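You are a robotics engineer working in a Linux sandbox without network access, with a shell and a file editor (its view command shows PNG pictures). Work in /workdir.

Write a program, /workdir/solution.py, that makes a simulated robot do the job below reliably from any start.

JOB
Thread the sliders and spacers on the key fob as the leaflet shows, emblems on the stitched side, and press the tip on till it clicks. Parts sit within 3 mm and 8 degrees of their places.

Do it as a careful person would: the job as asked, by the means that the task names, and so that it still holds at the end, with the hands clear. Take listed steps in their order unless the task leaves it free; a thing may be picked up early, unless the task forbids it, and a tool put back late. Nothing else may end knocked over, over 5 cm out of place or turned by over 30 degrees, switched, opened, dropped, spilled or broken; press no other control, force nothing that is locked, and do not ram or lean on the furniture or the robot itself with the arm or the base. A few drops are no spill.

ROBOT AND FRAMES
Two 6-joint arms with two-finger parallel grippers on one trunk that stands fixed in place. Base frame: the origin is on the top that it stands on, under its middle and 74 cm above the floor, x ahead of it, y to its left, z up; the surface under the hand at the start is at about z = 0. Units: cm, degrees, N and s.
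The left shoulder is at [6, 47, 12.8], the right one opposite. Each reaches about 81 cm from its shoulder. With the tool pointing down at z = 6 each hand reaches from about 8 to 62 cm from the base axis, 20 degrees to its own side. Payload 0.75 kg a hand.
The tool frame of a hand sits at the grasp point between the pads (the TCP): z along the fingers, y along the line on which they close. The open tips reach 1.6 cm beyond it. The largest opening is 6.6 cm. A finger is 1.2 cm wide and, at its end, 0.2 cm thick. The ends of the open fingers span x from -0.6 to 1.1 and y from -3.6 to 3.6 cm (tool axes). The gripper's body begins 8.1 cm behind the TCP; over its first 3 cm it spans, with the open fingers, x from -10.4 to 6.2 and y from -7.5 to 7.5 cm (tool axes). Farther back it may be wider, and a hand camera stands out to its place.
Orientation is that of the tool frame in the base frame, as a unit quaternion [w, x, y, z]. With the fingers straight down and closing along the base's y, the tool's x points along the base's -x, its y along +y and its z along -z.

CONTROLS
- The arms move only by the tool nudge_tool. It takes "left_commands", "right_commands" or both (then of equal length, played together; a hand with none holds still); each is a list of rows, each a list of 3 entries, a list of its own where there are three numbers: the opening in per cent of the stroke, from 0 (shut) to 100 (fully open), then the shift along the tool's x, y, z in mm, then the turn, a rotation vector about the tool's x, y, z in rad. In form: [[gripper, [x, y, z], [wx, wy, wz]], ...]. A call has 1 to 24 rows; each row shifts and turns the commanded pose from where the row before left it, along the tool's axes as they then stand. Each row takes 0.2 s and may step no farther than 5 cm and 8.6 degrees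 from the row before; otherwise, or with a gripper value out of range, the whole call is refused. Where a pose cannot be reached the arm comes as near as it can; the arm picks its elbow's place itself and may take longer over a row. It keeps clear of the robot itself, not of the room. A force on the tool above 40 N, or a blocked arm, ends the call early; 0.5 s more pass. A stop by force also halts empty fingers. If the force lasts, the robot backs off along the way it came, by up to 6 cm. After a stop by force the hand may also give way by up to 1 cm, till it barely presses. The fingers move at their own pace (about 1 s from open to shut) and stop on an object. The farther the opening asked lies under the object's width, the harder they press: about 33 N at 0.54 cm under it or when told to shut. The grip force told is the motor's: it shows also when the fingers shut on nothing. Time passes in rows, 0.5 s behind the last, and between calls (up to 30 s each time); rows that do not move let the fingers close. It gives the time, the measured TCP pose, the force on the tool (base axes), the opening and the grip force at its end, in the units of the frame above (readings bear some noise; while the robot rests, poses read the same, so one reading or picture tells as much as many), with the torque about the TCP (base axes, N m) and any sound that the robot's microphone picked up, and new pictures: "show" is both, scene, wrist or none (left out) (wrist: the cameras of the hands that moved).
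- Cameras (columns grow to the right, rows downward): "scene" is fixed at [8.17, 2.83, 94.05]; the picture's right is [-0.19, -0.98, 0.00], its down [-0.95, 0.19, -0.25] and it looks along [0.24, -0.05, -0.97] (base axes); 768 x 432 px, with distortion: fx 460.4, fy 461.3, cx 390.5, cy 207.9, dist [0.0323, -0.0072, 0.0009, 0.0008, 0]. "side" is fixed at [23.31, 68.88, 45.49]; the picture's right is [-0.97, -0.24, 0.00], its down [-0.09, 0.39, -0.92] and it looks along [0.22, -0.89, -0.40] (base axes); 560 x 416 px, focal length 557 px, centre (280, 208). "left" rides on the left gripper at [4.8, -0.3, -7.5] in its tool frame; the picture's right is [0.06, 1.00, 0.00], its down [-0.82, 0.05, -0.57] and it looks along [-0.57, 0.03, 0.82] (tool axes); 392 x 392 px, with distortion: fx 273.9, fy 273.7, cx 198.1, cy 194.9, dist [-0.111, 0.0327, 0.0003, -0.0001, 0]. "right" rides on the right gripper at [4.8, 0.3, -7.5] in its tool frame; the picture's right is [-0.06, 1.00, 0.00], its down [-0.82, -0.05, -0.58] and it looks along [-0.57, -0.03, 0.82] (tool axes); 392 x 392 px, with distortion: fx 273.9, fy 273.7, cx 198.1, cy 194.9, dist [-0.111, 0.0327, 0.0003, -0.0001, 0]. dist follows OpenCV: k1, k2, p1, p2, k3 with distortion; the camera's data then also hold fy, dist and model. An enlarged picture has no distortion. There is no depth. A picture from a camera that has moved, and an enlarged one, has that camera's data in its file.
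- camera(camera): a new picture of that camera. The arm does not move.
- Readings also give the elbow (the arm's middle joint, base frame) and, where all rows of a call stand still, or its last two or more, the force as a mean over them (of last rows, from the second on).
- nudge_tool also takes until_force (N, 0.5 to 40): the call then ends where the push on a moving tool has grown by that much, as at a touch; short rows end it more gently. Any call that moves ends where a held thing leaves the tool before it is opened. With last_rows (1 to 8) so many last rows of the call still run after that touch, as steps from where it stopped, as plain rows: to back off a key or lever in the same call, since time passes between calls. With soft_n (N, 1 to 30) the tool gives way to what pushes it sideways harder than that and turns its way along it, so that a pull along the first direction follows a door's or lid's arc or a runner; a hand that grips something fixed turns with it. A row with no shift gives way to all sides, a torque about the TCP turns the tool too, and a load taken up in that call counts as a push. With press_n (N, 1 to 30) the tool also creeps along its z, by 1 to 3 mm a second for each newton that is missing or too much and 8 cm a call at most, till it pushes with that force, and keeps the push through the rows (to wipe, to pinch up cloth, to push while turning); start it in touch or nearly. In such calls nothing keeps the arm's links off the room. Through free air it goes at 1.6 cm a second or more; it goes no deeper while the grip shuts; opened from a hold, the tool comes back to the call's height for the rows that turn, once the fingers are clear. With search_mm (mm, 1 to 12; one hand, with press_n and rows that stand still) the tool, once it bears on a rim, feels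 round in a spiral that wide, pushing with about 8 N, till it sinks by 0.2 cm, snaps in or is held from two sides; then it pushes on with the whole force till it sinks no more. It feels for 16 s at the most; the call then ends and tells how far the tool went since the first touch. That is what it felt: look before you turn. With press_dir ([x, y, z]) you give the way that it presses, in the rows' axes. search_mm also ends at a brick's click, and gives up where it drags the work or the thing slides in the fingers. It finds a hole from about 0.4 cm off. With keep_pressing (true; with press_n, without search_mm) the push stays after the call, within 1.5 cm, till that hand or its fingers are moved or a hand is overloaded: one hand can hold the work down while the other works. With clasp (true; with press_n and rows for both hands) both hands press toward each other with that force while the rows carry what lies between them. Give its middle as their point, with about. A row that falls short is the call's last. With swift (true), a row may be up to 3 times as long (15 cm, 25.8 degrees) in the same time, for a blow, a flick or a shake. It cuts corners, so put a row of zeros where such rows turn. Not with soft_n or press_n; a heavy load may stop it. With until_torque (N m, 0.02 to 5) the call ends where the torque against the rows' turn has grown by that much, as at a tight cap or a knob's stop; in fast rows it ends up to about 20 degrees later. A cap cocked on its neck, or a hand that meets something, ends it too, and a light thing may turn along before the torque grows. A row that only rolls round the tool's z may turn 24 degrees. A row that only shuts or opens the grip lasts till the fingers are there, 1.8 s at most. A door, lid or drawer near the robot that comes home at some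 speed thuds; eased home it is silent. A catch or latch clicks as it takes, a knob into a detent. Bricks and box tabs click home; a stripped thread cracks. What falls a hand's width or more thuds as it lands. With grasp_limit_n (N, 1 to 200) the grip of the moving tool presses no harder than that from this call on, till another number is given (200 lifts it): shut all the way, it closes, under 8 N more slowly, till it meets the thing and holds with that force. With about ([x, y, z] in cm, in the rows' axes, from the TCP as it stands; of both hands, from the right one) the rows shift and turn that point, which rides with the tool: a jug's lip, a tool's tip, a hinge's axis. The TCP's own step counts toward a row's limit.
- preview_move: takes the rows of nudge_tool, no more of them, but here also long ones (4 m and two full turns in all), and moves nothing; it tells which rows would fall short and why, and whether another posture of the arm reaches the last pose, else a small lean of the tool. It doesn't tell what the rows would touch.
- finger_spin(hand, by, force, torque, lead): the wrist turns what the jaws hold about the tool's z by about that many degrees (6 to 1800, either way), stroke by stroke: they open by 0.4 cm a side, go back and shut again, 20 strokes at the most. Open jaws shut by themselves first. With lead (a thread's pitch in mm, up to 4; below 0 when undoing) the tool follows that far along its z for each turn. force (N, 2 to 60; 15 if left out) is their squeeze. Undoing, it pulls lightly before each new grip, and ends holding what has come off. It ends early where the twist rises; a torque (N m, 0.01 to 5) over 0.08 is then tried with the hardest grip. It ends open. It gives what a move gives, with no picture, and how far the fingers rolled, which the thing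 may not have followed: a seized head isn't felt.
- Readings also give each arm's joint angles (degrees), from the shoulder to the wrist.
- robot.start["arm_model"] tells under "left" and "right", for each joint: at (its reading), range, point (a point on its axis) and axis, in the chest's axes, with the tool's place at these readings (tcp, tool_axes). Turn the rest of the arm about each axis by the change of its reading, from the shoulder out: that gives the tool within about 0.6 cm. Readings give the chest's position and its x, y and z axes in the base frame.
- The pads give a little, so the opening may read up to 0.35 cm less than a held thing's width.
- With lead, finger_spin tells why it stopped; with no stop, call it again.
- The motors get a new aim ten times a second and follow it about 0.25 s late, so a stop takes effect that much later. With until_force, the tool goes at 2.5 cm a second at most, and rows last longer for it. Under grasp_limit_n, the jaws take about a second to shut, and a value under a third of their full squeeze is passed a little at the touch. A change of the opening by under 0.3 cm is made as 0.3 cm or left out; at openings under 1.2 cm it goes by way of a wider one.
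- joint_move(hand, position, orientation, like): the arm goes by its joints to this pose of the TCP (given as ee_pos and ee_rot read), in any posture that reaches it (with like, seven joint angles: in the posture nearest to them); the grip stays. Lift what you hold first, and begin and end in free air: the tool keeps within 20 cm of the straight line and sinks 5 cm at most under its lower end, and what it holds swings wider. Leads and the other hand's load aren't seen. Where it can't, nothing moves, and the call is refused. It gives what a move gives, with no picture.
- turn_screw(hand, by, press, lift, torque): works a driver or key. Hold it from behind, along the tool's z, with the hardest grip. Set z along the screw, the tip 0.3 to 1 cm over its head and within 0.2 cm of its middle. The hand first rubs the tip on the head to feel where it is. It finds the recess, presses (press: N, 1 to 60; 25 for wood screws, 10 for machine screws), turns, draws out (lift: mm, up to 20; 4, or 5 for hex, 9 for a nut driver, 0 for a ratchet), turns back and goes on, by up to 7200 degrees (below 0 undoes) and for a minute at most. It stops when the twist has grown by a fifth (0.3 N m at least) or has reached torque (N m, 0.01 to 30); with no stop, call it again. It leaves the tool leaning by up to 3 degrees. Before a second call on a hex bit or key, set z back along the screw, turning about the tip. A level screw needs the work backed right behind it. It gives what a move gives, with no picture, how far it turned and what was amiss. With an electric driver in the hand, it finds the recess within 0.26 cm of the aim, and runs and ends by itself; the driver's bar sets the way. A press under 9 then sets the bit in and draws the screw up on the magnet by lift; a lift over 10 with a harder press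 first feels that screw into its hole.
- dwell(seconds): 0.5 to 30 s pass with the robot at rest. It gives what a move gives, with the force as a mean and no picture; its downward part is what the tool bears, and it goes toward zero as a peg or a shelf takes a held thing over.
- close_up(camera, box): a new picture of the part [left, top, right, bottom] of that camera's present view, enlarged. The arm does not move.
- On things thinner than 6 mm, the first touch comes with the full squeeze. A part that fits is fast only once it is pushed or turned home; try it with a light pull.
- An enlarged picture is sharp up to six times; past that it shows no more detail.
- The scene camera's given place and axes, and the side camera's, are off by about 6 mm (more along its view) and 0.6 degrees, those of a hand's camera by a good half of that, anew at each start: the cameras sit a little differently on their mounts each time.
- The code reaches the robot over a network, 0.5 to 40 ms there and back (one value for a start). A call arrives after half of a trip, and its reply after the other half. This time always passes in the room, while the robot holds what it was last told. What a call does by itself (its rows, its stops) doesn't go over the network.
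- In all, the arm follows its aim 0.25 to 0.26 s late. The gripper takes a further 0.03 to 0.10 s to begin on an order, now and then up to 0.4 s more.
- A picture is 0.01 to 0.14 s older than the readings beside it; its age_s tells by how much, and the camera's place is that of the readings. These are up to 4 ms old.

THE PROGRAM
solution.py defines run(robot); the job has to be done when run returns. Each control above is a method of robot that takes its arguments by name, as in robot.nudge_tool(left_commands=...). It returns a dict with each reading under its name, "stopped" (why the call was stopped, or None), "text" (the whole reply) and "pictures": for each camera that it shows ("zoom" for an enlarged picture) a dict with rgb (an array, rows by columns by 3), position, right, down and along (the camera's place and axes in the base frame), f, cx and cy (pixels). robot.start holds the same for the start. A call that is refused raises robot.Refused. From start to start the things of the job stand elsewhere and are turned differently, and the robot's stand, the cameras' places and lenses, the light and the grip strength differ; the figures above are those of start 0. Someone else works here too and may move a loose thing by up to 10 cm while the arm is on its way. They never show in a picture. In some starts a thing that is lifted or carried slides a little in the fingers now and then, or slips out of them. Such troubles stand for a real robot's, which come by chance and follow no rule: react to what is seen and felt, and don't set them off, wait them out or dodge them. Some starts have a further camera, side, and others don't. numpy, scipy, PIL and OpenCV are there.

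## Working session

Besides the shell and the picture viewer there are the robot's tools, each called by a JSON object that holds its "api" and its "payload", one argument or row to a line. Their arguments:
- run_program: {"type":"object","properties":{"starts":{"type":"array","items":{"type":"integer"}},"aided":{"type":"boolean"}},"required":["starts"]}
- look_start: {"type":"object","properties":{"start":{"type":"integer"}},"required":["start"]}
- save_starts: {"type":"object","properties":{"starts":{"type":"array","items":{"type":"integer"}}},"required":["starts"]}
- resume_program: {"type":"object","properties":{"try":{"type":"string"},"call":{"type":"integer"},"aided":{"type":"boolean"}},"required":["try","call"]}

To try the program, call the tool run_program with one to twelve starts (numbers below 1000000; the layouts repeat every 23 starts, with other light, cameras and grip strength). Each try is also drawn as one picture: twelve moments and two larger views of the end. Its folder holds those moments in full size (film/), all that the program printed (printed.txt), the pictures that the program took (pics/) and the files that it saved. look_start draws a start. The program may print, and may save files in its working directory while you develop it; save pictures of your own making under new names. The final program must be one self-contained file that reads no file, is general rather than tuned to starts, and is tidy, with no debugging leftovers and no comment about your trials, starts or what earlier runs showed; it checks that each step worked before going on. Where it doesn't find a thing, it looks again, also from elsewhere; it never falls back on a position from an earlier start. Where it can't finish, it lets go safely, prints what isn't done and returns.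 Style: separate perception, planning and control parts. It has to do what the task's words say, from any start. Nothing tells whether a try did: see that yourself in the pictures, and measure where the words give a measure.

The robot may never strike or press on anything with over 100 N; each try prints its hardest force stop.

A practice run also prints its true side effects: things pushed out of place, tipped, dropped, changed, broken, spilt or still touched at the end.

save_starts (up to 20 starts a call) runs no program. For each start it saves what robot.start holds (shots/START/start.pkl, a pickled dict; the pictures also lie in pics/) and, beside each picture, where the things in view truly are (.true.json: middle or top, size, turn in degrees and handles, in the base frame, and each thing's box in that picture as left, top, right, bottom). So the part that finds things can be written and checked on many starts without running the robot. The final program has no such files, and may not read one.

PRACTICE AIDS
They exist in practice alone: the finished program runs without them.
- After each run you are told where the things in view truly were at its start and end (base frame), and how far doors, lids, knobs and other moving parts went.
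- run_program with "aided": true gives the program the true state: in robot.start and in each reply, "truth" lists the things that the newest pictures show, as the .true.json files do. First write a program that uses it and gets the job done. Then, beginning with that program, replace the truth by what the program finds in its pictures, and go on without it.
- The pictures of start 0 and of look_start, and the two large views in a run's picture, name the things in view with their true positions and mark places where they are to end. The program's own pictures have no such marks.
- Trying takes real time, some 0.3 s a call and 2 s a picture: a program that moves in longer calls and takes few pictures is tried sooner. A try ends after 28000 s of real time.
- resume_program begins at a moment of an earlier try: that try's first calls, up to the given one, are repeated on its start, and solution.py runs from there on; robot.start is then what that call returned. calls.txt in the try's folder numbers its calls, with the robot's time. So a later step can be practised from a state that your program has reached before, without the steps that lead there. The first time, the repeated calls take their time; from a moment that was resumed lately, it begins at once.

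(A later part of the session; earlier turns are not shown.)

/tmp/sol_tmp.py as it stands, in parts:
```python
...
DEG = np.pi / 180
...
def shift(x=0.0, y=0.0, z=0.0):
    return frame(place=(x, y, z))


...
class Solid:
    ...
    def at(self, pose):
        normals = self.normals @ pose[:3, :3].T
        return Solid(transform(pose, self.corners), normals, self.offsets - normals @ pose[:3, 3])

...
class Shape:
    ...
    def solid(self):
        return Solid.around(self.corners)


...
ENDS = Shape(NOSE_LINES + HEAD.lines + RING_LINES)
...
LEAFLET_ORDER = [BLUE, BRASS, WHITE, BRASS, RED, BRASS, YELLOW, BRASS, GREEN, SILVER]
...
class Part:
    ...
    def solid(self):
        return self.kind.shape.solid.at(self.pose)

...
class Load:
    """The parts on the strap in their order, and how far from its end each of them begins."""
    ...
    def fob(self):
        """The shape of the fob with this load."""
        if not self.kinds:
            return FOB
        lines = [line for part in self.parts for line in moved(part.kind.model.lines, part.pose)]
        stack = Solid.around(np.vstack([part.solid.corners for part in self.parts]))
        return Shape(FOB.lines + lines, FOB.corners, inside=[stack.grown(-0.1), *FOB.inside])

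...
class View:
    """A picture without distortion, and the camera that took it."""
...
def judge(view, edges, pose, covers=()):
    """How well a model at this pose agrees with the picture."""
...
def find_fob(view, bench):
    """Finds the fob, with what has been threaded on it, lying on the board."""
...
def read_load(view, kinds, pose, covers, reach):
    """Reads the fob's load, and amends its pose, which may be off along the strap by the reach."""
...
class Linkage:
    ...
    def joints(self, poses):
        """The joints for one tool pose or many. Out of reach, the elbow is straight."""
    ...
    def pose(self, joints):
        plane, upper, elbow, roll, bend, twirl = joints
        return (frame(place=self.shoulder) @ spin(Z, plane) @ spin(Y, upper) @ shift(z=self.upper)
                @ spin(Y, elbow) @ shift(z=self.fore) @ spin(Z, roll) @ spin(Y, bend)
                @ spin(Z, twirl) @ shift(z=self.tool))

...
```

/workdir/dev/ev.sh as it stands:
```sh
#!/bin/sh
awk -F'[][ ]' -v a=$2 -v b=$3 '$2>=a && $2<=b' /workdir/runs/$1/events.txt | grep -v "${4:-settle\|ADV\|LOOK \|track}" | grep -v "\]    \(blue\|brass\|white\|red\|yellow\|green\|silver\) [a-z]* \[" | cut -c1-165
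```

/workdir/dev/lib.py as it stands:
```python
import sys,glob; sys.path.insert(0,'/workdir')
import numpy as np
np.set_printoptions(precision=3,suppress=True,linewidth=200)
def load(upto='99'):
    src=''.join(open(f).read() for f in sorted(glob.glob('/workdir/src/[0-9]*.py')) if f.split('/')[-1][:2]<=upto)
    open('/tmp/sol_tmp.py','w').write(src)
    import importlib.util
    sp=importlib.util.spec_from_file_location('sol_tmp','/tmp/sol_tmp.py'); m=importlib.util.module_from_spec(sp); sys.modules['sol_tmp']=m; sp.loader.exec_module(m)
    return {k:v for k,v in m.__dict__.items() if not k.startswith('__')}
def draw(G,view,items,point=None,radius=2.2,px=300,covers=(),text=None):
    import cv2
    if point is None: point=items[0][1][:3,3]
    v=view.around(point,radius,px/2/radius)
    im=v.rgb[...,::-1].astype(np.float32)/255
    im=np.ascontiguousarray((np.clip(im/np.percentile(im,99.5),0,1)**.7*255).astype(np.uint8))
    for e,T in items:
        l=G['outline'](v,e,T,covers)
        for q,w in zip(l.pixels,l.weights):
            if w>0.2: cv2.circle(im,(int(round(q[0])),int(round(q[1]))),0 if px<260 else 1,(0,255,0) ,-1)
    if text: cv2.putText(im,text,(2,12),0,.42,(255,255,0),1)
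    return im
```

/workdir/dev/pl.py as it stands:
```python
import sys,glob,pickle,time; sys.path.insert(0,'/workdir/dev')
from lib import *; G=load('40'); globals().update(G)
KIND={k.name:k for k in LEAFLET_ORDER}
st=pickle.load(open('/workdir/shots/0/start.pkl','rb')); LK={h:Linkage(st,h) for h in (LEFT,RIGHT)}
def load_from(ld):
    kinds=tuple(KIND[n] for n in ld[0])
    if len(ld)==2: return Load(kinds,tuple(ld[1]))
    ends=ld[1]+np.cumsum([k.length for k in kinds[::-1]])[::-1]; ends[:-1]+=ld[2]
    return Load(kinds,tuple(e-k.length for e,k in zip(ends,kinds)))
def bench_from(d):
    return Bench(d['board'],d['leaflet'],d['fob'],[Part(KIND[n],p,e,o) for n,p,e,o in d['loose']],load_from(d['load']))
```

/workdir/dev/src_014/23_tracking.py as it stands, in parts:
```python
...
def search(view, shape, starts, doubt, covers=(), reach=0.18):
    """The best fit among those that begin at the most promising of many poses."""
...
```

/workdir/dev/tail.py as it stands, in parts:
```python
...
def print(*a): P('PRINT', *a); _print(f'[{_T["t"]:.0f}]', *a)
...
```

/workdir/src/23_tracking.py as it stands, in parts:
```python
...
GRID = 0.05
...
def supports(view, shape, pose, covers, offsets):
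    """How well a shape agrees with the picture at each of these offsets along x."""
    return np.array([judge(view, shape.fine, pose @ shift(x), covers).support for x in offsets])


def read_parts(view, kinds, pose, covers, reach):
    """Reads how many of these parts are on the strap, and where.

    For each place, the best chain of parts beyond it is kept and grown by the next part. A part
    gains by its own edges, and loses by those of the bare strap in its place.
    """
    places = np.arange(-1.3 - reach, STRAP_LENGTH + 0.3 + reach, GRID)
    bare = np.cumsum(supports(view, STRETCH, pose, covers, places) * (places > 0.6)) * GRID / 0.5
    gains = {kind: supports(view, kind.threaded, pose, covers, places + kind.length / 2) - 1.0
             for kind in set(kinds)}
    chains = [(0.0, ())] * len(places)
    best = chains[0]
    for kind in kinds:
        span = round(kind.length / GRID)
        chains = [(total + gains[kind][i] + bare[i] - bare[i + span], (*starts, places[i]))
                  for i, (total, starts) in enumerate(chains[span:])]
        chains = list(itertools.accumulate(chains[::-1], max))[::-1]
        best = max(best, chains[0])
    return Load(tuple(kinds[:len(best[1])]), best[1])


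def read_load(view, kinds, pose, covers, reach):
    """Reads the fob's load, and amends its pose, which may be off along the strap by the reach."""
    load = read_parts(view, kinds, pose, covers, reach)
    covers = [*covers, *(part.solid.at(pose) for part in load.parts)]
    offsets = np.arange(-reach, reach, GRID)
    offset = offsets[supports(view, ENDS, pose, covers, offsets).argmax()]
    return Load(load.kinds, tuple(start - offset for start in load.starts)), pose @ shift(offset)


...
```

```bash
cd /workdir/dev && cat > elb.py <<'E'
from pl import *
from collections import defaultdict
R=defaultdict(list)
for f in sorted(glob.glob('/workdir/runs/0[12]*/log.pkl')):
    n=f.split('/')[-2]
    if int(n[:3])<19: continue
    L=pickle.load(open(f,'rb'))
    for l in L['looks']:
        q=LK[l['h']].joints(l['reading'])/DEG
        R[l['tag']].append((q[1],q[0],n,l['h']))
    for m in L['moves']:
        if m['tag'] in('take','set_down'):
            p=LK[m['h']].pose(m['q1'])
            if p[2,3]<9: R['m'+m['tag']].append((m['q1'][1]/DEG,m['q1'][0]/DEG,n,m['h']))
for k,v in R.items():
    u=np.array([a[0] for a in v]); print(k,len(u),np.percentile(u,[0,1,5,50]).round(0),[(round(a[0]),round(a[1]),a[2],a[3]) for a in sorted(v)[:3]])
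E
python3 elb.py
```

```text
None 84 [ 2.  6. 10. 26.] [(2, -36, '020_start250', 'left'), (7, -49, '020_start239', 'left'), (7, -49, '020_start249', 'left')]
calibrate 488 [-7. -6.  3. 31.] [(-7, 25, '022_start304', 'right'), (-7, 29, '022_start304', 'right'), (-6, 25, '022_start304', 'right')]
take 304 [-3.  2.  8. 45.] [(-3, -48, '020_start250', 'left'), (0, -29, '020_start250', 'left'), (2, -50, '020_start239', 'left')]
set_down 431 [-7.  9. 17. 42.] [(-7, 47, '019_start235', 'right'), (4, 33, '019_start230', 'right'), (8, 42, '020_start248', 'right')]
approach 951 [-11.  -9.   4.  38.] [(-11, 27, '022_start306', 'right'), (-11, 28, '022_start306', 'right'), (-10, 29, '022_start306', 'right')]
hold_fob 403 [17. 17. 19. 27.] [(17, -34, '023_start318', 'left'), (17, -28, '021_start252', 'left'), (17, -34, '023_start318', 'left')]
thread 1802 [13. 15. 18. 29.] [(13, 23, '019_start235', 'right'), (13, 23, '019_start235', 'right'), (13, 23, '019_start235', 'right')]
check 377 [11. 12. 17. 30.] [(11, 29, '019_start235', 'right'), (12, 31, '019_start235', 'right'), (12, 31, '019_start235', 'right')]
mtake 4395 [-6.  5. 13. 41.] [(-6, 28, '022_start306', 'right'), (-6, 27, '022_start306', 'right'), (-6, 27, '022_start306', 'right')]
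mset_down 3554 [-10.   8.  17.  44.] [(-10, 49, '019_start235', 'right'), (-7, 47, '019_start235', 'right'), (-5, -48, '020_start250', 'left')]
inspect 24 [-6. -6. -4. 47.] [(-6, 36, '022_start302', 'right'), (-6, 61, '022_start302', 'right'), (10, 38, '022_start302', 'right')]
search_fob 16 [26. 26. 28. 32.] [(26, -60, '023_start320', 'left'), (29, -57, '023_start318', 'left'), (30, -52, '023_start316', 'left')]
search_parts 24 [-8. -7. -3. 21.] [(-8, 28, '022_start304', 'right'), (-4, 23, '022_start304', 'right'), (3, 49, '022_start306', 'right')]
```

```bash
cd /workdir/dev && cat > shr.py <<'E'
import glob,re,numpy as np,sys
# share of the last fob track before each LOOK line, by run
for grp in (['019','020','021'],['022','023']):
  S=[];firsts=[];lag=[]
  for f in sorted(glob.glob('/workdir/runs/*/events.txt')):
    n=f.split('/')[-2]
    if n[:3] not in grp: continue
    ls=open(f).read().split('\n'); last=None; first=False
    for l in ls:
        m=re.search(r'track ([\d.]+) len ([\d.]+) \[(.*?)\].*chi ([\d.]+)',l)
        if m: last=(float(m[1]),float(m[2]),np.linalg.norm([float(x) for x in m[3].split()]),float(m[4]))
        if l.endswith('THREAD'): first=True
        if ' LOOK ' in l:
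            S.append((*last,n,l[:14]))
            if first: firsts.append((last[2],last[3],last[0],n,l[:14])); first=False
        m=re.search(r'ADV (-[\d.]+) \[.*?\] -> \[(.*?)\].*Fl \[(.*?)\] left moved \[(.*?)\]',l)
        if m: lag.append((float(m[1])-float(m[2].split()[0]),float(m[1]),np.linalg.norm([float(x) for x in m[4].split()]),n,l[:14]))
  s=np.array([a[0] for a in S]); print(grp,len(s),np.percentile(s,[0,.1,1,5,50]))
  for a in sorted(S)[:14]: print('  ',a)
  print(' first looks, offset'); 
  for a in sorted(firsts)[::-1][:8]: print('  ',a)
  print(' lag')
  for d in(-1.9,-1.45,-0.85,-0.3):
    x=[a for a in lag if a[1]==d]; print('  ',d,np.percentile([a[0] for a in x],[50,99,100]).round(2),'left moved',np.percentile([a[2] for a in x],[50,99,100]).round(2),[(round(a[0],2),a[3],a[4]) for a in sorted(x)[::-1][:3]])
E
python3 shr.py
```

```text
['019', '020', '021'] 1122 [0.64    0.67242 0.73    0.78    0.88   ]
   (0.64, 30.3, np.float64(0.05477225575051661), 0.0, '019_start230', '[399 L59 c315]')
   (0.67, 20.9, np.float64(0.10392304845413264), 0.1, '019_start230', '[391 L57 c309]')
   (0.69, 21.0, np.float64(0.286705423736629), 0.5, '019_start230', '[356 L45 c273]')
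   (0.7, 16.5, np.float64(0.470425339453563), 0.3, '019_start230', '[324 L39 c244]')
   (0.7, 20.6, np.float64(0.14177446878757827), 3.5, '019_start230', '[406 L61 c321]')
   (0.7, 28.9, np.float64(0.38379682124790976), 0.5, '019_start230', '[394 L58 c311]')
   (0.71, 24.3, np.float64(0.06480740698407861), 0.0, '019_start230', '[402 L60 c318]')
   (0.71, 24.8, np.float64(0.01414213562373095), 1.2, '019_start230', '[365 L48 c282]')
   (0.72, 16.3, np.float64(0.44687805943008657), 0.4, '019_start230', '[321 L38 c241]')
   (0.72, 22.0, np.float64(0.01414213562373095), 0.1, '019_start230', '[368 L49 c285]')
   (0.72, 24.8, np.float64(0.05), 0.9, '019_start230', '[377 L52 c294]')
   (0.73, 27.1, np.float64(0.024494897427831782), 0.2, '019_start233', '[369 L63 c312]')
   (0.73, 27.6, np.float64(0.024494897427831782), 1.1, '019_start233', '[358 L59 c300]')
   (0.73, 27.9, np.float64(0.0670820393249937), 0.3, '019_start233', '[402 L75 c348]')
 first looks, offset
   (np.float64(1.0259629622944486), 13.4, 0.85, '021_start263', '[326 L35 c228]')
   (np.float64(0.8834591105421914), 10.5, 0.86, '020_start246', '[193 L22 c136]')
   (np.float64(0.5557877292636102), 2.4, 0.91, '020_start243', '[264 L31 c198]')
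   (np.float64(0.5441507144165116), 2.5, 0.88, '021_start260', '[248 L30 c188]')
   (np.float64(0.5207686626516614), 3.6, 0.8, '019_start233', '[534 L92 c462]')
   (np.float64(0.5019960159204453), 1.6, 0.91, '021_start271', '[320 L34 c235]')
   (np.float64(0.46151923036857306), 2.0, 0.87, '020_start245', '[204 L27 c154]')
   (np.float64(0.43046486500061765), 3.1, 0.93, '021_start263', '[365 L41 c260]')
 lag
   -1.9 [0.   0.34 0.46] left moved [0.   0.02 0.05] [(0.46, '019_start236', '[339 L47 c290]'), (0.4, '019_start236', '[350 L51 c302]'), (0.36, '019_start233', '[569 L98 c490]')]
   -1.45 [0.   0.12 0.15] left moved [0.   0.03 0.04] [(0.15, '020_start241', '[434 L48 c317]'), (0.14, '020_start247', '[696 L84 c475]'), (0.12, '021_start254', '[602 L82 c441]')]
   -0.85 [0.   0.14 0.16] left moved [0.   0.03 0.04] [(0.16, '021_start254', '[276 L31 c207]'), (0.15, '021_start270', '[341 L35 c249]'), (0.15, '020_start251', '[541 L73 c398]')]
   -0.3 [0.01 0.12 0.58] left moved [0.   0.03 0.36] [(0.58, '019_start230', '[432 L65 c342]'), (0.13, '021_start248', '[527 L68 c364]'), (0.13, '021_start248', '[346 L40 c245]')]
['022', '023'] 622 [0.59    0.60242 0.65    0.76    0.88   ]
   (0.59, 30.6, np.float64(0.7483982896827063), 2.3, '023_start322', '[875 L112 c586')
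   (0.61, 34.5, np.float64(0.3477067730142742), 1.5, '023_start322', '[891 L114 c592')
   (0.63, 34.5, np.float64(1.150217370760849), 4.4, '023_start322', '[865 L111 c583')
   (0.64, 34.5, np.float64(0.11357816691600547), 0.6, '023_start322', '[828 L107 c571')
   (0.65, 18.2, np.float64(1.8239243405360872), 11.3, '023_start322', '[563 L75 c411]')
   (0.65, 21.3, np.float64(0.524785670536077), 1.5, '023_start322', '[856 L110 c579')
   (0.65, 34.6, np.float64(0.7694803441284254), 3.6, '023_start322', '[849 L109 c577')
   (0.65, 40.7, np.float64(0.23874672772626646), 0.4, '023_start304', '[1208 L145 c83')
   (0.66, 34.9, np.float64(0.09486832980505139), 0.0, '023_start322', '[838 L108 c574')
   (0.69, 21.2, np.float64(1.8864782002451024), 10.2, '023_start322', '[816 L106 c567')
   (0.69, 32.6, np.float64(1.4166156853571825), 5.1, '023_start322', '[881 L113 c588')
   (0.69, 34.5, np.float64(0.15427248620541512), 0.1, '023_start304', '[1216 L146 c83')
   (0.69, 48.2, np.float64(1.0058826969383656), 2.6, '023_start304', '[1197 L144 c83')
   (0.7, 11.7, np.float64(1.8122637777100772), 9.7, '023_start322', '[394 L51 c290]')
 first looks, offset
   (np.float64(2.324005163505451), 15.1, 0.79, '022_start304', '[302 L35 c217]')
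   (np.float64(1.937498387096103), 10.6, 0.93, '023_start320', '[273 L33 c192]')
   (np.float64(1.8864782002451024), 10.2, 0.69, '023_start322', '[816 L106 c567')
   (np.float64(1.8239243405360872), 11.3, 0.65, '023_start322', '[563 L75 c411]')
   (np.float64(1.8122637777100772), 9.7, 0.7, '023_start322', '[394 L51 c290]')
   (np.float64(1.8029143074478053), 9.2, 0.93, '023_start320', '[441 L55 c323]')
   (np.float64(1.7554771431152272), 8.9, 0.88, '023_start304', '[589 L73 c421]')
   (np.float64(1.7031147935473991), 8.8, 0.88, '023_start304', '[1355 L165 c92')
 lag
   -1.9 [0.04 0.48 0.81] left moved [0.   0.12 0.19] [(0.81, '023_start322', '[912 L116 c599'), (0.5, '023_start306', '[442 L56 c295]'), (0.47, '023_start306', '[428 L53 c286]')]
   -1.45 [0.   0.17 0.39] left moved [0.   0.07 0.33] [(0.39, '023_start304', '[1225 L146 c84'), (0.2, '023_start322', '[914 L116 c600'), (0.15, '023_start306', '[684 L76 c434]')]
   -0.85 [0.   0.53 1.29] left moved [0.01 0.48 0.67] [(1.29, '023_start304', '[1206 L144 c83'), (0.56, '023_start306', '[416 L51 c280]'), (0.51, '023_start306', '[446 L57 c298]')]
   -0.3 [0.02 1.09 1.84] left moved [0.   0.88 1.11] [(1.84, '023_start304', '[1208 L144 c83'), (1.12, '023_start306', '[417 L51 c281]'), (1.07, '023_start306', '[448 L57 c299]')]
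```

```bash
cd /workdir && dev/ev.sh 021_start263 270 345 "settle" | cut -c1-170; echo; dev/ev.sh 020_start246 140 210 "settle" | cut -c1-170
```

```text
[274 L29 c197]    sight blue slider merit 2.0 share 0.66 [-1.36 -1.13 -0.3 ] [-0.2  0.6 89.7] reach 1.4
[274 L29 c197]    emblem 0.18
[274 L29 c197]    learn r moved hand [0.02 0.01 0.1 ] [ 0.  -0.1 -0. ] thing [ 0.06  0.04 -0.  ] [-0.   0.   0.3] err [-0.37 -0.49 -0.41] [-3.7 -0.2  3.4]
[274 L29 c197] LAY_OUT blue slider right 45>-34 [24.52 -5.61  1.95] [24.86 -5.    2.55]
[274 L29 c197] APPROACH right lean 45 open 2.8 cost 0.0 blue slider [24.52 -5.61  1.95]
[280 L30 c201]    sight blue slider merit 15.7 share 0.83 [ 0.3   1.33 -0.12] [ 2.9  0.6 86.5] reach 1.4
[280 L30 c201]    emblem -0.56
[280 L30 c201]    learn r moved hand [0.   0.01 0.11] [-0.3 -0.5  0. ] thing [ 0.09 -0.03 -0.  ] [0.  0.  1.4] err [-0.2  -0.77 -0.75] [-1.8 -1.5  1.8]
[280 L30 c201] HOLD_FOB
[296 L31 c208]    track 0.82 len 28.1 [-0.21  0.06 -0.09] [-0.4 -0.2  0.1] chi 0.2
[296 L31 c208]    learn l moved hand [0.08 0.16 0.03] [-0.1  0.1 -0. ] thing [-0.   -0.03 -0.01] [ 0.1 -0.   0.1] err [ 0.05 -0.06  0.4 ] [-0.9  1.5  1.1]
[299 L32 c210]    track 0.78 len 24.9 [ 0.15  0.06 -0.  ] [-0.1 -0.3 -0.1] chi 0.3
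[299 L32 c210]    learn l moved hand [ 0.02 -0.09 -0.04] [-0.2  0.   0. ] thing [-0.03  0.04 -0.  ] [ 0. -0. -0.] err [ 0.09 -0.17  0.36] [-1.1  1.5  1.2]
[302 L32 c212]    close 2.2 2.2 33.3
[304 L33 c215]    track 0.76 len 19.5 [ 0.03 -0.01 -0.02] [-0.1  0.1 -0.2] chi 0.2
[304 L33 c215] APPROACH right lean 28 open 3.7 cost 0.7 blue slider [24.9  -4.31  1.95]
[311 L34 c218]    sight blue slider merit 7.6 share 0.96 [-0.7  -0.86 -0.85] [-0.5  2.4  0.9] reach 1.4
[311 L34 c218]    emblem 0.58
[311 L34 c218]    learn r moved hand [0.62 0.68 0.68] [ 1.  -1.4 -0.3] thing [-0.08 -0.08 -0.01] [0.  0.  0.2] err [0.32 0.13 0.25] [-2.4 -2.2  3. ]
[311 L34 c218] TAKE right lean 28 open 3.7 cost 0.7 blue slider [24.83 -4.39  1.95]
[315 L34 c222]    close 2.3 2.21 33.1
[317 L34 c223] THREAD
[326 L35 c228]    track 0.94 len 11.3 [ 0.19 -0.01 -0.14] [-0.1  1.  -0.2] chi 1.5
[326 L35 c228]    track 0.85 len 19.3 [-0.07 -0.99  0.26] [-0.3  1.8 -2.1] chi 13.4
[326 L35 c228]   LOOK [-2.85  0.96 -0.38] [ 0.2 -0.7  2. ] F [ 1. -1.  5.] Fl [-1. -1. -1.] fob z 3.93 tilt [-1.9 -0.3] sd [0.04 0.17 0.08]
[330 L35 c230]   ADV -1.9 [0.   0.02] -> [-1.91 -0.03  0.04] [ 0.  -0.1 -0.1] F [-7.  6.  1.] Fl [-1. -0. -1.] left moved [-0.    0.    0.01]
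[331 L35 c231]   ADV -1.45 [0.   0.02] -> [-1.53 -0.06  0.05] [ 0.  -0.1 -0.1] F [-6.  5. -0.] Fl [-0. -0. -1.] left moved [0. 0. 0.]
[331 L36 c232]    track 0.93 len 11.2 [ 0.08 -0.   -0.05] [ 0.  -0.3 -0.1] chi 0.3
[331 L36 c232]    track 0.83 len 21.5 [0.01 0.1  0.06] [-0.   0.3 -0.1] chi 3.6
[331 L36 c232]   LOOK [-1.52 -0.16 -0.02] [ 0.1 -0.4 -0.1] F [-6.  5. -0.] Fl [-0. -0. -1.] fob z 4.01 tilt [-2.1 -0.4] sd [0.02 0.12 0.07]
[334 L36 c233]   ADV -0.85 [0.   0.02] -> [-0.78 -0.05 -0.  ] [ 0.2 -0.3  0.1] F [-7.  5. -0.] Fl [-1. -1. -1.] left moved [0. 0. 0.]
[334 L36 c234]   ADV -0.3 [0.   0.02] -> [-0.26  0.    0.05] [ 0.1 -0.3 -0.1] F [-8.  5.  0.] Fl [ 0. -1. -0.] left moved [-0.    0.    0.01]
[334 L37 c235]    track 0.93 len 11.1 [ 0.05 -0.   -0.03] [-0.1 -0.1 -0.1] chi 0.2
[334 L37 c235]    track 0.81 len 18.4 [-0.1   0.05  0.03] [-0.1  0.3 -0. ] chi 1.1
[334 L37 c235]   LOOK [-0.21 -0.04  0.04] [ 0.1 -0.5 -0.1] F [-8.  5.  0.] Fl [ 0. -1. -0.] fob z 4.01 tilt [-2.2 -0.4] sd [0.02 0.1  0.06]
[337 L37 c236]   ADV 0.15 [0.   0.02] -> [ 0.07  0.04 -0.06] [ 0.3 -0.4  0.1] F [-7.  5.  1.] Fl [0. 0. 0.] left moved [0. 0. 0.]
[338 L37 c237]   ADV 0.75 [0.   0.01] -> [ 0.76 -0.01  0.06] [ 0.1 -0.4 -0.1] F [-7.  5. -1.] Fl [-0.  0. -0.] left moved [ 0.01 -0.02 -0.  ]
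[338 L38 c238]    track 0.93 len 11.0 [ 0.04 -0.   -0.02] [-0.1 -0.1 -0.1] chi 0.1
[338 L38 c238]    track 0.81 len 16.5 [-0.1   0.02  0.08] [0.  0.4 0. ] chi 0.5
[338 L38 c238]   LOOK [ 0.81 -0.03  0.04] [ 0.1 -0.6 -0.1] F [-7.  5. -1.] Fl [-0.  0. -0.] fob z 4.03 tilt [-2.4 -0.4] sd [0.02 0.13 0.07]
[341 L38 c239]   ADV 2.65 [-0.03  0.04] -> [ 1.94  0.03 -0.  ] [ 0.2  0.1 -0.8] F [-11.   5.  -0.] Fl [ 3.  1. -2.] left moved [ 0.32 -0.32 -0.04]
[342 L38 c240]   ADV 2.65 [ 0.03 -0.  ] -> [ 2.26  0.03 -0.02] [ 0.3  0.1 -1.7] F [-11.   5.   1.] Fl [ 2. -2. -1.] left moved [ 0.25 -0.27 -0.01]
[343 L38 c241]   ADV 2.65 [ 0.03 -0.02] -> [ 2.48  0.07 -0.01] [ 0.2  0.3 -1.5] F [-13.   6.   2.] Fl [ 4. -2. -1.] left moved [ 0.06 -0.08 -0.02]

[144 L15 c105] CALIBRATE right
[150 L16 c108] bench from above 0.85 [ 0.24 -1.99 -0.36] [-5.8  0.2 -1.1]
[150 L16 c108]    learn r moved hand [-0.46  0.59  1.31] [ 5.7 -0.2  1.1] thing [ 0. -0. -0.] [-0.1  0.  -0.1] err [-0.46  0.59  1.31] [ 5.7 -0.2  1.1]
[150 L16 c108] HOLD_FOB
[162 L17 c113]    track 0.86 len 27.3 [ 0.31 -0.43  0.19] [ 0.1 -0.3  1.2] chi 0.9
[162 L17 c113]    learn l moved hand [-0.16 -0.23 -0.24] [-0.3  0.  -0.9] thing [0.07 0.02 0.  ] [-0.   0.   0.3] err [ 0.12 -0.15 -0.16] [ 0.5 -0.9 -0.7]
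[165 L18 c115]    track 0.82 len 24.0 [-0.    0.05 -0.09] [ 0.1 -0.1 -0.2] chi 0.1
[165 L18 c115]    learn l moved hand [0.   0.   0.05] [-0.1 -0.   0.1] thing [-0.03  0.01 -0.02] [ 0.   0.  -0.1] err [ 0.11 -0.15 -0.09] [ 0.4 -1.  -0.6]
[169 L18 c117]    close 2.2 2.21 32.9
[171 L19 c120]    track 0.82 len 18.3 [-0.02 -0.09 -0.03] [-0.3 -0.  -0.3] chi 0.7
[171 L19 c120] APPROACH right lean 28 open 3.7 cost 0.2 blue slider [ 39.27 -11.98   1.95]
[181 L20 c124]    sight blue slider merit 15.4 share 0.91 [-0.75 -0.04  0.55] [0.1 0.8 1.5] reach 1.4
[181 L20 c124]    emblem 0.6
[181 L20 c124]    learn r moved hand [ 0.06 -0.07 -0.49] [-0.4 -0.2 -0.1] thing [ 0.04 -0.07  0.  ] [-0.  -0.  -0.1] err [-0.14  0.54  0.65] [ 4.8 -0.9  0.6]
[181 L20 c124] APPROACH right lean 28 open 3.7 cost 0.2 blue slider [ 38.57 -12.09   1.95]
[184 L21 c128]    sight blue slider merit 15.9 share 0.92 [ 0.06 -0.05  0.07] [-0.2 -0.4  0.1] reach 1.4
[184 L21 c128]    emblem 0.6
[184 L21 c128]    learn r moved hand [-0.01  0.01 -0.03] [0.1 0.2 0. ] thing [ 0. -0.  0.] [-0.  -0.   0.1] err [-0.16  0.55  0.63] [ 4.8 -0.8  0.6]
[184 L21 c128] TAKE right lean 28 open 3.7 cost 0.2 blue slider [ 38.57 -12.09   1.95]
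[187 L21 c131]    close 2.3 2.24 33.0
[188 L21 c132] THREAD
[193 L22 c136]    track 0.93 len 12.7 [-0.05 -0.01  0.2 ] [ 0.  -0.2  0.1] chi 1.4
[193 L22 c136]    track 0.86 len 20.2 [0.02 0.85 0.24] [0.7 1.2 2.2] chi 10.5
[193 L22 c136]   LOOK [-3.1  -0.64 -0.04] [-0.4 -1.5 -2. ] F [ 1. -1.  4.] Fl [-0. -1. -2.] fob z 3.98 tilt [-0.8 -0.3] sd [0.02 0.18 0.09]
[198 L22 c138]   ADV -1.9 [0.   0.02] -> [-1.98 -0.04 -0.03] [-0.1  0.2 -0.4] F [-8.  7. -0.] Fl [ 0. -0. -2.] left moved [0.01 0.01 0.01]
[199 L22 c139]   ADV -1.45 [0.   0.02] -> [-1.44 -0.07  0.03] [-0.1  0.2 -0.3] F [-7.  6.  0.] Fl [-0. -1. -1.] left moved [0. 0. 0.]
[199 L23 c140]    track 0.94 len 12.8 [-0.05  0.    0.04] [-0.1 -0.   0.1] chi 0.2
[199 L23 c140]    track 0.78 len 22.9 [-0.08 -0.12 -0.01] [ 0.2  0.5 -0.1] chi 6.3
[199 L23 c140]   LOOK [-1.4   0.05  0.06] [-0.3 -0.2 -0.2] F [-7.  6.  0.] Fl [-0. -1. -1.] fob z 3.97 tilt [-1.1 -0.3] sd [0.02 0.12 0.07]
[201 L23 c141]   ADV -0.85 [0.   0.02] -> [-0.76  0.02  0.03] [-0.3 -0.3 -0.2] F [-8.  7.  0.] Fl [-1. -0. -2.] left moved [-0.   -0.    0.01]
[202 L23 c142]   ADV -0.3 [0.   0.02] -> [-0.37 -0.01  0.02] [-0.4 -0.2 -0.2] F [-8.  7. -0.] Fl [-1.  0. -2.] left moved [0. 0. 0.]
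[202 L24 c143]    track 0.92 len 12.7 [-0.02  0.    0.02] [-0.1  0.  -0.1] chi 0.1
[202 L24 c143]    track 0.76 len 19.7 [-0.08 -0.09  0.02] [ 0.   0.4 -0.2] chi 3.5
[202 L24 c143]   LOOK [-0.35  0.08  0.04] [-0.4 -0.4 -0.1] F [-8.  7. -0.] Fl [-1.  0. -2.] fob z 3.97 tilt [-1.3 -0.3] sd [0.02 0.11 0.07]
[205 L24 c144]   ADV 0.15 [0.   0.02] -> [0.2  0.05 0.11] [-0.2 -0.4 -0.2] F [-8.  6. -1.] Fl [-1. -0. -2.] left moved [ 0.   -0.    0.01]
[206 L24 c145]   ADV 0.75 [0.   0.01] -> [0.2  0.07 0.01] [-0.1 -0.  -0.7] F [-11.   6.   0.] Fl [ 0. -0. -1.] left moved [ 0.2  -0.26 -0.04]
[206 L25 c146]    track 0.93 len 12.7 [-0.02 -0.    0.01] [-0.1 -0.1 -0. ] chi 0.0
[206 L25 c146]    track 0.76 len 18.1 [-0.1  -0.01  0.03] [ 0.1  0.4 -0.2] chi 0.8
[206 L25 c146]   LOOK [0.23 0.08 0.03] [-0.1 -0.3 -0.5] F [-11.   6.   0.] Fl [ 0. -0. -1.] fob z 3.88 tilt [-1.3 -0.6] sd [0.02 0.13 0.07]
[209 L25 c147]   ADV 0.75 [0.   0.01] -> [ 1.04 -0.01 -0.09] [ 0.  -0.5 -0.1] F [-10.   7.  -1.] Fl [ 1. -1. -1.] left moved [-0.14  0.19  0.03]
[209 L26 c148]    track 0.92 len 12.7 [-0.01  0.    0.01] [-0.  0.  0.] chi 0.0
[209 L26 c148]    track 0.81 len 17.6 [-0.09 -0.04  0.04] [0.2 0.3 0.1] chi 0.5
[209 L26 c148]   LOOK [ 1.06  0.03 -0.09] [-0.  -0.7 -0.1] F [-10.   7.  -1.] Fl [ 1. -1. -1.] fob z 3.96 tilt [-1.7 -0.5] sd [0.02 0.15 0.08]
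```

```bash
cd /workdir && ls dev && cat dev/rl.py && cp -r src dev/src_023 && python3 - <<'E'
import re
def sub(f,a,b):
    s=open(f).read(); assert s.count(a)==1,(f,a,s.count(a)); open(f,'w').write(s.replace(a,b))
sub('src/23_tracking.py','''    load = read_parts(view, kinds, pose, covers, reach)
    covers = [*covers, *(part.solid.at(pose) for part in load.parts)]
    offsets = np.arange(-reach, reach, GRID)
    offset = offsets[supports(view, ENDS, pose, covers, offsets).argmax()]
    return Load(load.kinds, tuple(start - offset for start in load.starts)), pose @ shift(offset)
''','''    parts = [part.solid.at(pose) for part in read_parts(view, kinds, pose, covers, reach).parts]
    offsets = np.arange(-reach, reach, GRID)
    pose = pose @ shift(offsets[supports(view, ENDS, pose, [*covers, *parts], offsets).argmax()])
    return read_parts(view, kinds, pose, covers), pose
''')
sub('src/23_tracking.py','def read_parts(view, kinds, pose, covers, reach):','def read_parts(view, kinds, pose, covers, reach=0.0):')
E
```

```text
arm1.py
arm2.py
arm3.py
arm4.py
arm5.py
arm6.py
b18.pkl
base.py
bias.py
blk.py
by.py
cal1.py
cal2.py
cal3.py
cal4.py
cals.pkl
cb.py
cb2.py
cred.py
e2.py
e3.py
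e4.py
e5.py
e6.py
e7.py
elb.py
ent.py
ev.sh
f1.py
f2.py
f3.py
f4.py
fit0.py
g1.py
g18.py
g18b.py
g2.py
grasps.py
h1.py
leaf.py
lib.py
lint.py
loads_c.pkl
loads_s2.pkl
m1.py
m2.py
m3.py
m4.py
mkloads.py
mkloads2.py
mklooks.py
mkparts.py
parts.pkl
pd.py
pd2.py
pd3.py
pdstat.py
pl.py
r1.py
r2.py
rl.py
rlstat.py
show.py
shr.py
sights.py
sp.py
src_014
src_016
src_022
strips.py
sv.py
t1.py
t2.py
t2b.py
t3.py
t4.py
t5.py
t6.py
tablerand.py
tablestats.py
tail.py
tr.py
tr2.py
tr3.py
tr4.py
w1.py
x.py
z1.py
z2.py
z3.py
z4.py
from pl import *
src=open('/tmp/sol_tmp.py').read()
f=src[src.index('def read_parts'):src.index('def seated')].replace("best = max(best, chains[0])","best = max(best, chains[0]); TOT.append(chains[0][0])")
TOT=[]; exec(f)
def one(view,pose,covers,reach,n):
    TOT.clear(); t=time.time(); ld,p=read_load(view,LEAFLET_ORDER[:n],pose,covers,reach)
    return ld,(inverse(pose)@p)[0,3],np.diff([0]+TOT)+1,time.time()-t
if __name__=='__main__':
  if sys.argv[1]=='s':
    for s in pickle.load(open('loads_s2.pkl','rb'))[int(sys.argv[2])::2]:
        n=len(s['bench']['load'][0]); v=s['view']
        if n==0 and s['run'].endswith('248'): continue
        ld,dx,g,t=one(View(cv2.imdecode(v[0],1),*v[1:]),s['fob'],(),1.6,min(n+2,10))
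        print(s['run'],round(s['t']),'had',n,'read',len(ld.kinds),'*' if n!=len(ld.kinds) else ' ','dx %.2f'%dx,'first',np.round(ld.starts[-1:],2),'gains',g.round(1),flush=True)
  else:
    for s in pickle.load(open('loads_c.pkl','rb'))[int(sys.argv[2])::int(sys.argv[3])]:
        n=len(s['bench']['load'][0]); v=s['view']; view=View(cv2.imdecode(v[0],1),*v[1:])
        covers=finger_solids(view.pose@inverse(s['mount']),s['op'])+finger_solids(*s['other'])
        ld,dx,g,t=one(view,s['fits'][-1][0],covers,1.0,min(n+1,10))
        print(s['run'],s['i']+1,'had',n,'read',len(ld.kinds),'*' if n!=len(ld.kinds) else ' ','dx %.2f'%dx,'first',np.round(ld.starts[-1:],2),round(s['bench']['load'][1],2),'gains',g.round(1),'%.1f'%t,flush=True)
```

```bash
cd /workdir/dev && cat > rl2.py <<'E'
from pl import *
import re
part=int(sys.argv[1]); stale=float(sys.argv[2]); k=0
for f in sorted(glob.glob('/workdir/runs/02[0-3]*/log.pkl')):
    n=f.split('/')[-2]; L=pickle.load(open(f,'rb')); ev=L['events']
    for s in L.get('surveys',[]):
        if len(s['bench']['load'])!=2: continue
        k+=1
        if k%2!=part: continue
        nxt=[e[2] for e in ev if e[0]>=s['t'] and re.match(r'\s+load \d+ (of|fob)',e[2])][:2]
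        if len(nxt)<2: continue
        m=re.match(r'\s+load (\d+) of (\d+)',nxt[0]); had,put=int(m[1]),int(m[2])
        old=np.array([float(x) for x in re.search(r'fob \[(.*?)\]',nxt[1])[1].split()])
        b=bench_from(s['bench']); v=s['view']; view=View(cv2.imdecode(v[0],1),*v[1:])
        if stale:
            if not 0<len(b.load.kinds)<10: continue
            b.load=Load(b.load.kinds,tuple(x+stale for x in b.load.starts))
        t=time.time(); fob=find_fob(view,b); ld,p=read_load(view,LEAFLET_ORDER[:put],fob.pose,(),6.0)
        d=np.linalg.norm(p[:3,3]-old)
        print(n,round(s['t']),'had',had,'of',put,'read',len(ld.kinds),'share %.2f -> %.2f'%(fob.share,judge(view,ld.fob.fine,p).share),'moved %.2f'%d,np.round(ld.starts[-1:],2),'%.0fs'%(time.time()-t),'***' if d>0.25 or had!=len(ld.kinds) else '',flush=True)
E
export OMP_NUM_THREADS=1; (timeout 560 python3 rl2.py 0 0 > /tmp/a0.txt 2>&1 &  sleep 3; timeout 550 python3 rl2.py 1 0 > /tmp/a1.txt 2>&1; wait); cat /tmp/a0.txt /tmp/a1.txt | sort | cut -c1-120
```

```text
023_start304 11 had 0 of 0 read 0 share 0.77 -> 0.77 moved 0.05 [] 3s 
023_start304 1112 had 7 of 7 read 7 share 0.84 -> 0.85 moved 0.00 [1.3] 8s 
023_start304 1531 had 10 of 10 read 10 share 0.85 -> 0.88 moved 0.01 [-0.9] 9s 
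023_start304 281 had 1 of 1 read 1 share 0.82 -> 0.82 moved 0.01 [2.] 5s 
023_start304 670 had 3 of 3 read 3 share 0.84 -> 0.86 moved 0.00 [1.4] 6s 
023_start304 898 had 5 of 5 read 5 share 0.86 -> 0.87 moved 0.00 [1.35] 7s 
023_start306 11 had 0 of 0 read 0 share 0.92 -> 0.92 moved 0.00 [] 3s 
023_start306 1124 had 6 of 6 read 6 share 0.87 -> 0.88 moved 0.00 [1.35] 7s 
023_start306 1374 had 10 of 10 read 10 share 0.86 -> 0.90 moved 0.01 [-1.1] 9s 
023_start306 158 had 0 of 0 read 0 share 0.92 -> 0.92 moved 0.00 [] 4s 
023_start306 484 had 0 of 0 read 0 share 0.93 -> 0.93 moved 0.01 [] 4s 
023_start306 595 had 0 of 0 read 0 share 0.93 -> 0.93 moved 0.00 [] 4s 
023_start306 794 had 2 of 2 read 2 share 0.91 -> 0.92 moved 0.00 [1.15] 5s 
023_start306 963 had 4 of 4 read 4 share 0.83 -> 0.88 moved 0.01 [1.25] 6s 
023_start308 1039 had 7 of 7 read 7 share 0.87 -> 0.89 moved 0.00 [1.3] 8s 
023_start308 11 had 0 of 0 read 0 share 0.94 -> 0.94 moved 0.00 [] 3s 
023_start308 1281 had 10 of 10 read 10 share 0.84 -> 0.87 moved 0.00 [-1.1] 10s 
023_start308 456 had 1 of 1 read 1 share 0.89 -> 0.93 moved 0.00 [1.5] 5s 
023_start308 666 had 3 of 3 read 3 share 0.86 -> 0.89 moved 0.01 [1.35] 7s 
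023_start308 863 had 5 of 5 read 5 share 0.88 -> 0.89 moved 0.00 [1.3] 7s 
023_start310 11 had 0 of 0 read 0 share 0.91 -> 0.91 moved 0.01 [] 3s 
023_start310 1197 had 10 of 10 read 10 share 0.89 -> 0.90 moved 0.00 [-1.15] 9s 
023_start310 407 had 1 of 1 read 1 share 0.89 -> 0.90 moved 0.01 [1.25] 5s 
023_start310 512 had 1 of 1 read 1 share 0.92 -> 0.92 moved 0.01 [1.25] 5s 
023_start310 668 had 3 of 3 read 3 share 0.91 -> 0.91 moved 0.00 [1.15] 6s 
023_start310 830 had 5 of 5 read 5 share 0.89 -> 0.90 moved 0.01 [1.3] 7s 
023_start310 990 had 7 of 7 read 7 share 0.90 -> 0.91 moved 0.00 [1.2] 8s 
023_start316 1062 had 4 of 4 read 4 share 0.83 -> 0.89 moved 0.00 [1.25] 6s 
023_start316 11 had 0 of 0 read 0 share 0.91 -> 0.91 moved 0.01 [] 3s 
023_start316 1242 had 6 of 6 read 6 share 0.88 -> 0.91 moved 0.00 [1.15] 7s 
023_start316 1492 had 10 of 10 read 10 share 0.89 -> 0.91 moved 0.00 [-1.1] 9s 
023_start316 345 had 0 of 0 read 0 share 0.90 -> 0.90 moved 0.00 [] 4s 
023_start316 670 had 0 of 0 read 0 share 0.89 -> 0.89 moved 0.00 [] 4s 
023_start316 897 had 2 of 2 read 2 share 0.87 -> 0.91 moved 0.01 [1.2] 5s 
023_start318 11 had 0 of 0 read 0 share 0.92 -> 0.92 moved 0.02 [] 3s 
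023_start318 1184 had 10 of 10 read 10 share 0.85 -> 0.88 moved 0.00 [-1.1] 8s 
023_start318 394 had 1 of 1 read 1 share 0.93 -> 0.93 moved 0.00 [1.9] 4s 
023_start318 590 had 3 of 3 read 3 share 0.87 -> 0.87 moved 0.01 [1.25] 6s 
023_start318 768 had 5 of 5 read 5 share 0.79 -> 0.88 moved 0.01 [1.35] 6s 
023_start318 959 had 7 of 7 read 7 share 0.75 -> 0.88 moved 0.00 [1.45] 7s 
023_start320 11 had 0 of 0 read 0 share 0.94 -> 0.94 moved 0.00 [] 3s 
023_start320 1114 had 7 of 7 read 7 share 0.90 -> 0.94 moved 0.01 [1.35] 8s 
023_start320 1314 had 10 of 10 read 10 share 0.92 -> 0.93 moved 0.00 [-1.1] 9s 
023_start320 356 had 1 of 1 read 1 share 0.94 -> 0.94 moved 0.00 [1.25] 5s 
023_start320 560 had 3 of 3 read 3 share 0.85 -> 0.94 moved 0.01 [1.35] 6s 
023_start320 725 had 5 of 5 read 5 share 0.85 -> 0.92 moved 0.01 [1.35] 7s 
023_start320 779 had 5 of 5 read 5 share 0.94 -> 0.94 moved 0.01 [1.3] 7s 
023_start320 829 had 5 of 5 read 5 share 0.94 -> 0.95 moved 0.00 [1.3] 7s 
023_start320 924 had 5 of 5 read 5 share 0.94 -> 0.94 moved 0.00 [1.3] 7s 
023_start322 10 had 0 of 0 read 0 share 0.92 -> 0.92 moved 0.01 [] 3s 
023_start322 1013 had 2 of 4 read 4 share 0.63 -> 0.61 moved 6.05 [0.05] 6s ***
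023_start322 1037 had 2 of 4 read 2 share 0.69 -> 0.54 moved 6.05 [3.2] 6s ***
023_start322 105 had 0 of 0 read 0 share 0.92 -> 0.92 moved 0.01 [] 4s 
023_start322 1063 had 2 of 4 read 3 share 0.68 -> 0.56 moved 5.80 [2.1] 6s ***
023_start322 1090 had 2 of 4 read 3 share 0.67 -> 0.66 moved 3.25 [-1.05] 6s ***
023_start322 1114 had 2 of 4 read 4 share 0.68 -> 0.60 moved 5.75 [-0.2] 6s ***
023_start322 1140 had 2 of 4 read 2 share 0.67 -> 0.61 moved 6.15 [0.05] 6s ***
023_start322 1166 had 2 of 4 read 4 share 0.68 -> 0.59 moved 5.95 [-0.15] 6s ***
023_start322 1191 had 2 of 4 read 4 share 0.68 -> 0.59 moved 5.75 [-0.2] 6s ***
023_start322 477 had 1 of 1 read 1 share 0.91 -> 0.91 moved 0.00 [1.35] 5s 
023_start322 733 had 3 of 3 read 3 share 0.92 -> 0.92 moved 0.00 [1.2] 6s 
023_start322 971 had 3 of 4 read 3 share 0.70 -> 0.89 moved 3.25 [4.5] 6s ***
```

```bash
cd /workdir/dev && export OMP_NUM_THREADS=1; (timeout 560 python3 rl2.py 0 -3.5 > /tmp/a0.txt 2>&1 &  sleep 3; timeout 550 python3 rl2.py 1 2.5 > /tmp/a1.txt 2>&1; wait); cat /tmp/a0.txt /tmp/a1.txt | cut -c1-120
```

```text
023_start304 281 had 1 of 1 read 1 share 0.65 -> 0.81 moved 0.02 [2.] 5s 
023_start304 898 had 5 of 5 read 5 share 0.70 -> 0.84 moved 0.05 [1.35] 8s 
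023_start306 963 had 4 of 4 read 4 share 0.71 -> 0.88 moved 0.05 [1.25] 7s 
023_start308 456 had 1 of 1 read 1 share 0.78 -> 0.94 moved 0.07 [1.55] 5s 
023_start308 863 had 5 of 5 read 5 share 0.70 -> 0.89 moved 0.01 [1.3] 7s 
023_start310 407 had 1 of 1 read 1 share 0.71 -> 0.90 moved 0.05 [1.25] 5s 
023_start310 668 had 3 of 3 read 3 share 0.75 -> 0.91 moved 0.04 [1.2] 6s 
023_start310 990 had 7 of 7 read 7 share 0.73 -> 0.89 moved 0.07 [1.25] 8s 
023_start316 1062 had 4 of 4 read 4 share 0.74 -> 0.89 moved 0.05 [1.3] 6s 
023_start318 394 had 1 of 1 read 1 share 0.75 -> 0.92 moved 0.03 [1.95] 5s 
023_start318 768 had 5 of 5 read 5 share 0.65 -> 0.87 moved 0.03 [1.35] 6s 
023_start320 356 had 1 of 1 read 1 share 0.77 -> 0.94 moved 0.04 [1.3] 5s 
023_start320 725 had 5 of 5 read 5 share 0.74 -> 0.94 moved 0.06 [1.35] 7s 
023_start320 829 had 5 of 5 read 5 share 0.77 -> 0.94 moved 0.03 [1.3] 7s 
023_start320 1114 had 7 of 7 read 7 share 0.77 -> 0.94 moved 0.02 [1.35] 7s 
023_start322 477 had 1 of 1 read 1 share 0.77 -> 0.92 moved 0.04 [1.35] 4s 
023_start322 971 had 3 of 4 read 3 share 0.62 -> 0.91 moved 3.26 [4.5] 6s ***
023_start322 1037 had 2 of 4 read 3 share 0.67 -> 0.91 moved 11.27 [5.6] 6s ***
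023_start322 1090 had 2 of 4 read 3 share 0.66 -> 0.91 moved 11.25 [5.6] 6s ***
023_start322 1140 had 2 of 4 read 3 share 0.67 -> 0.91 moved 11.25 [5.6] 6s ***
023_start322 1191 had 2 of 4 read 3 share 0.65 -> 0.91 moved 11.39 [5.6] 6s ***
023_start304 670 had 3 of 3 read 3 share 0.59 -> 0.85 moved 0.03 [1.4] 6s 
023_start304 1112 had 7 of 7 read 7 share 0.69 -> 0.83 moved 0.04 [1.35] 8s 
023_start306 794 had 2 of 2 read 2 share 0.75 -> 0.93 moved 0.04 [1.2] 5s 
023_start306 1124 had 6 of 6 read 6 share 0.68 -> 0.81 moved 0.06 [1.3] 6s 
023_start308 666 had 3 of 3 read 3 share 0.65 -> 0.90 moved 0.07 [1.4] 6s 
023_start308 1039 had 7 of 7 read 7 share 0.62 -> 0.89 moved 0.03 [1.35] 8s 
023_start310 512 had 1 of 1 read 1 share 0.74 -> 0.92 moved 0.04 [1.25] 5s 
023_start310 830 had 5 of 5 read 5 share 0.70 -> 0.61 moved 14.51 [-1.05] 7s ***
023_start316 897 had 2 of 2 read 2 share 0.67 -> 0.90 moved 0.02 [1.2] 5s 
023_start316 1242 had 6 of 6 read 6 share 0.71 -> 0.91 moved 0.05 [1.1] 7s 
023_start318 590 had 3 of 3 read 3 share 0.59 -> 0.88 moved 0.02 [1.25] 5s 
023_start318 959 had 7 of 7 read 7 share 0.62 -> 0.87 moved 0.03 [1.45] 7s 
023_start320 560 had 3 of 3 read 3 share 0.70 -> 0.94 moved 0.01 [1.35] 6s 
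023_start320 779 had 5 of 5 read 5 share 0.71 -> 0.94 moved 0.02 [1.3] 6s 
023_start320 924 had 5 of 5 read 2 share 0.71 -> 0.61 moved 14.52 [0.4] 6s ***
023_start322 733 had 3 of 3 read 3 share 0.65 -> 0.92 moved 0.03 [1.25] 6s 
023_start322 1013 had 2 of 4 read 3 share 0.68 -> 0.91 moved 11.37 [5.6] 6s ***
023_start322 1063 had 2 of 4 read 4 share 0.63 -> 0.62 moved 6.24 [0.45] 5s ***
023_start322 1114 had 2 of 4 read 2 share 0.64 -> 0.57 moved 6.19 [3.45] 5s ***
023_start322 1166 had 2 of 4 read 3 share 0.64 -> 0.57 moved 6.34 [2.55] 5s ***
```

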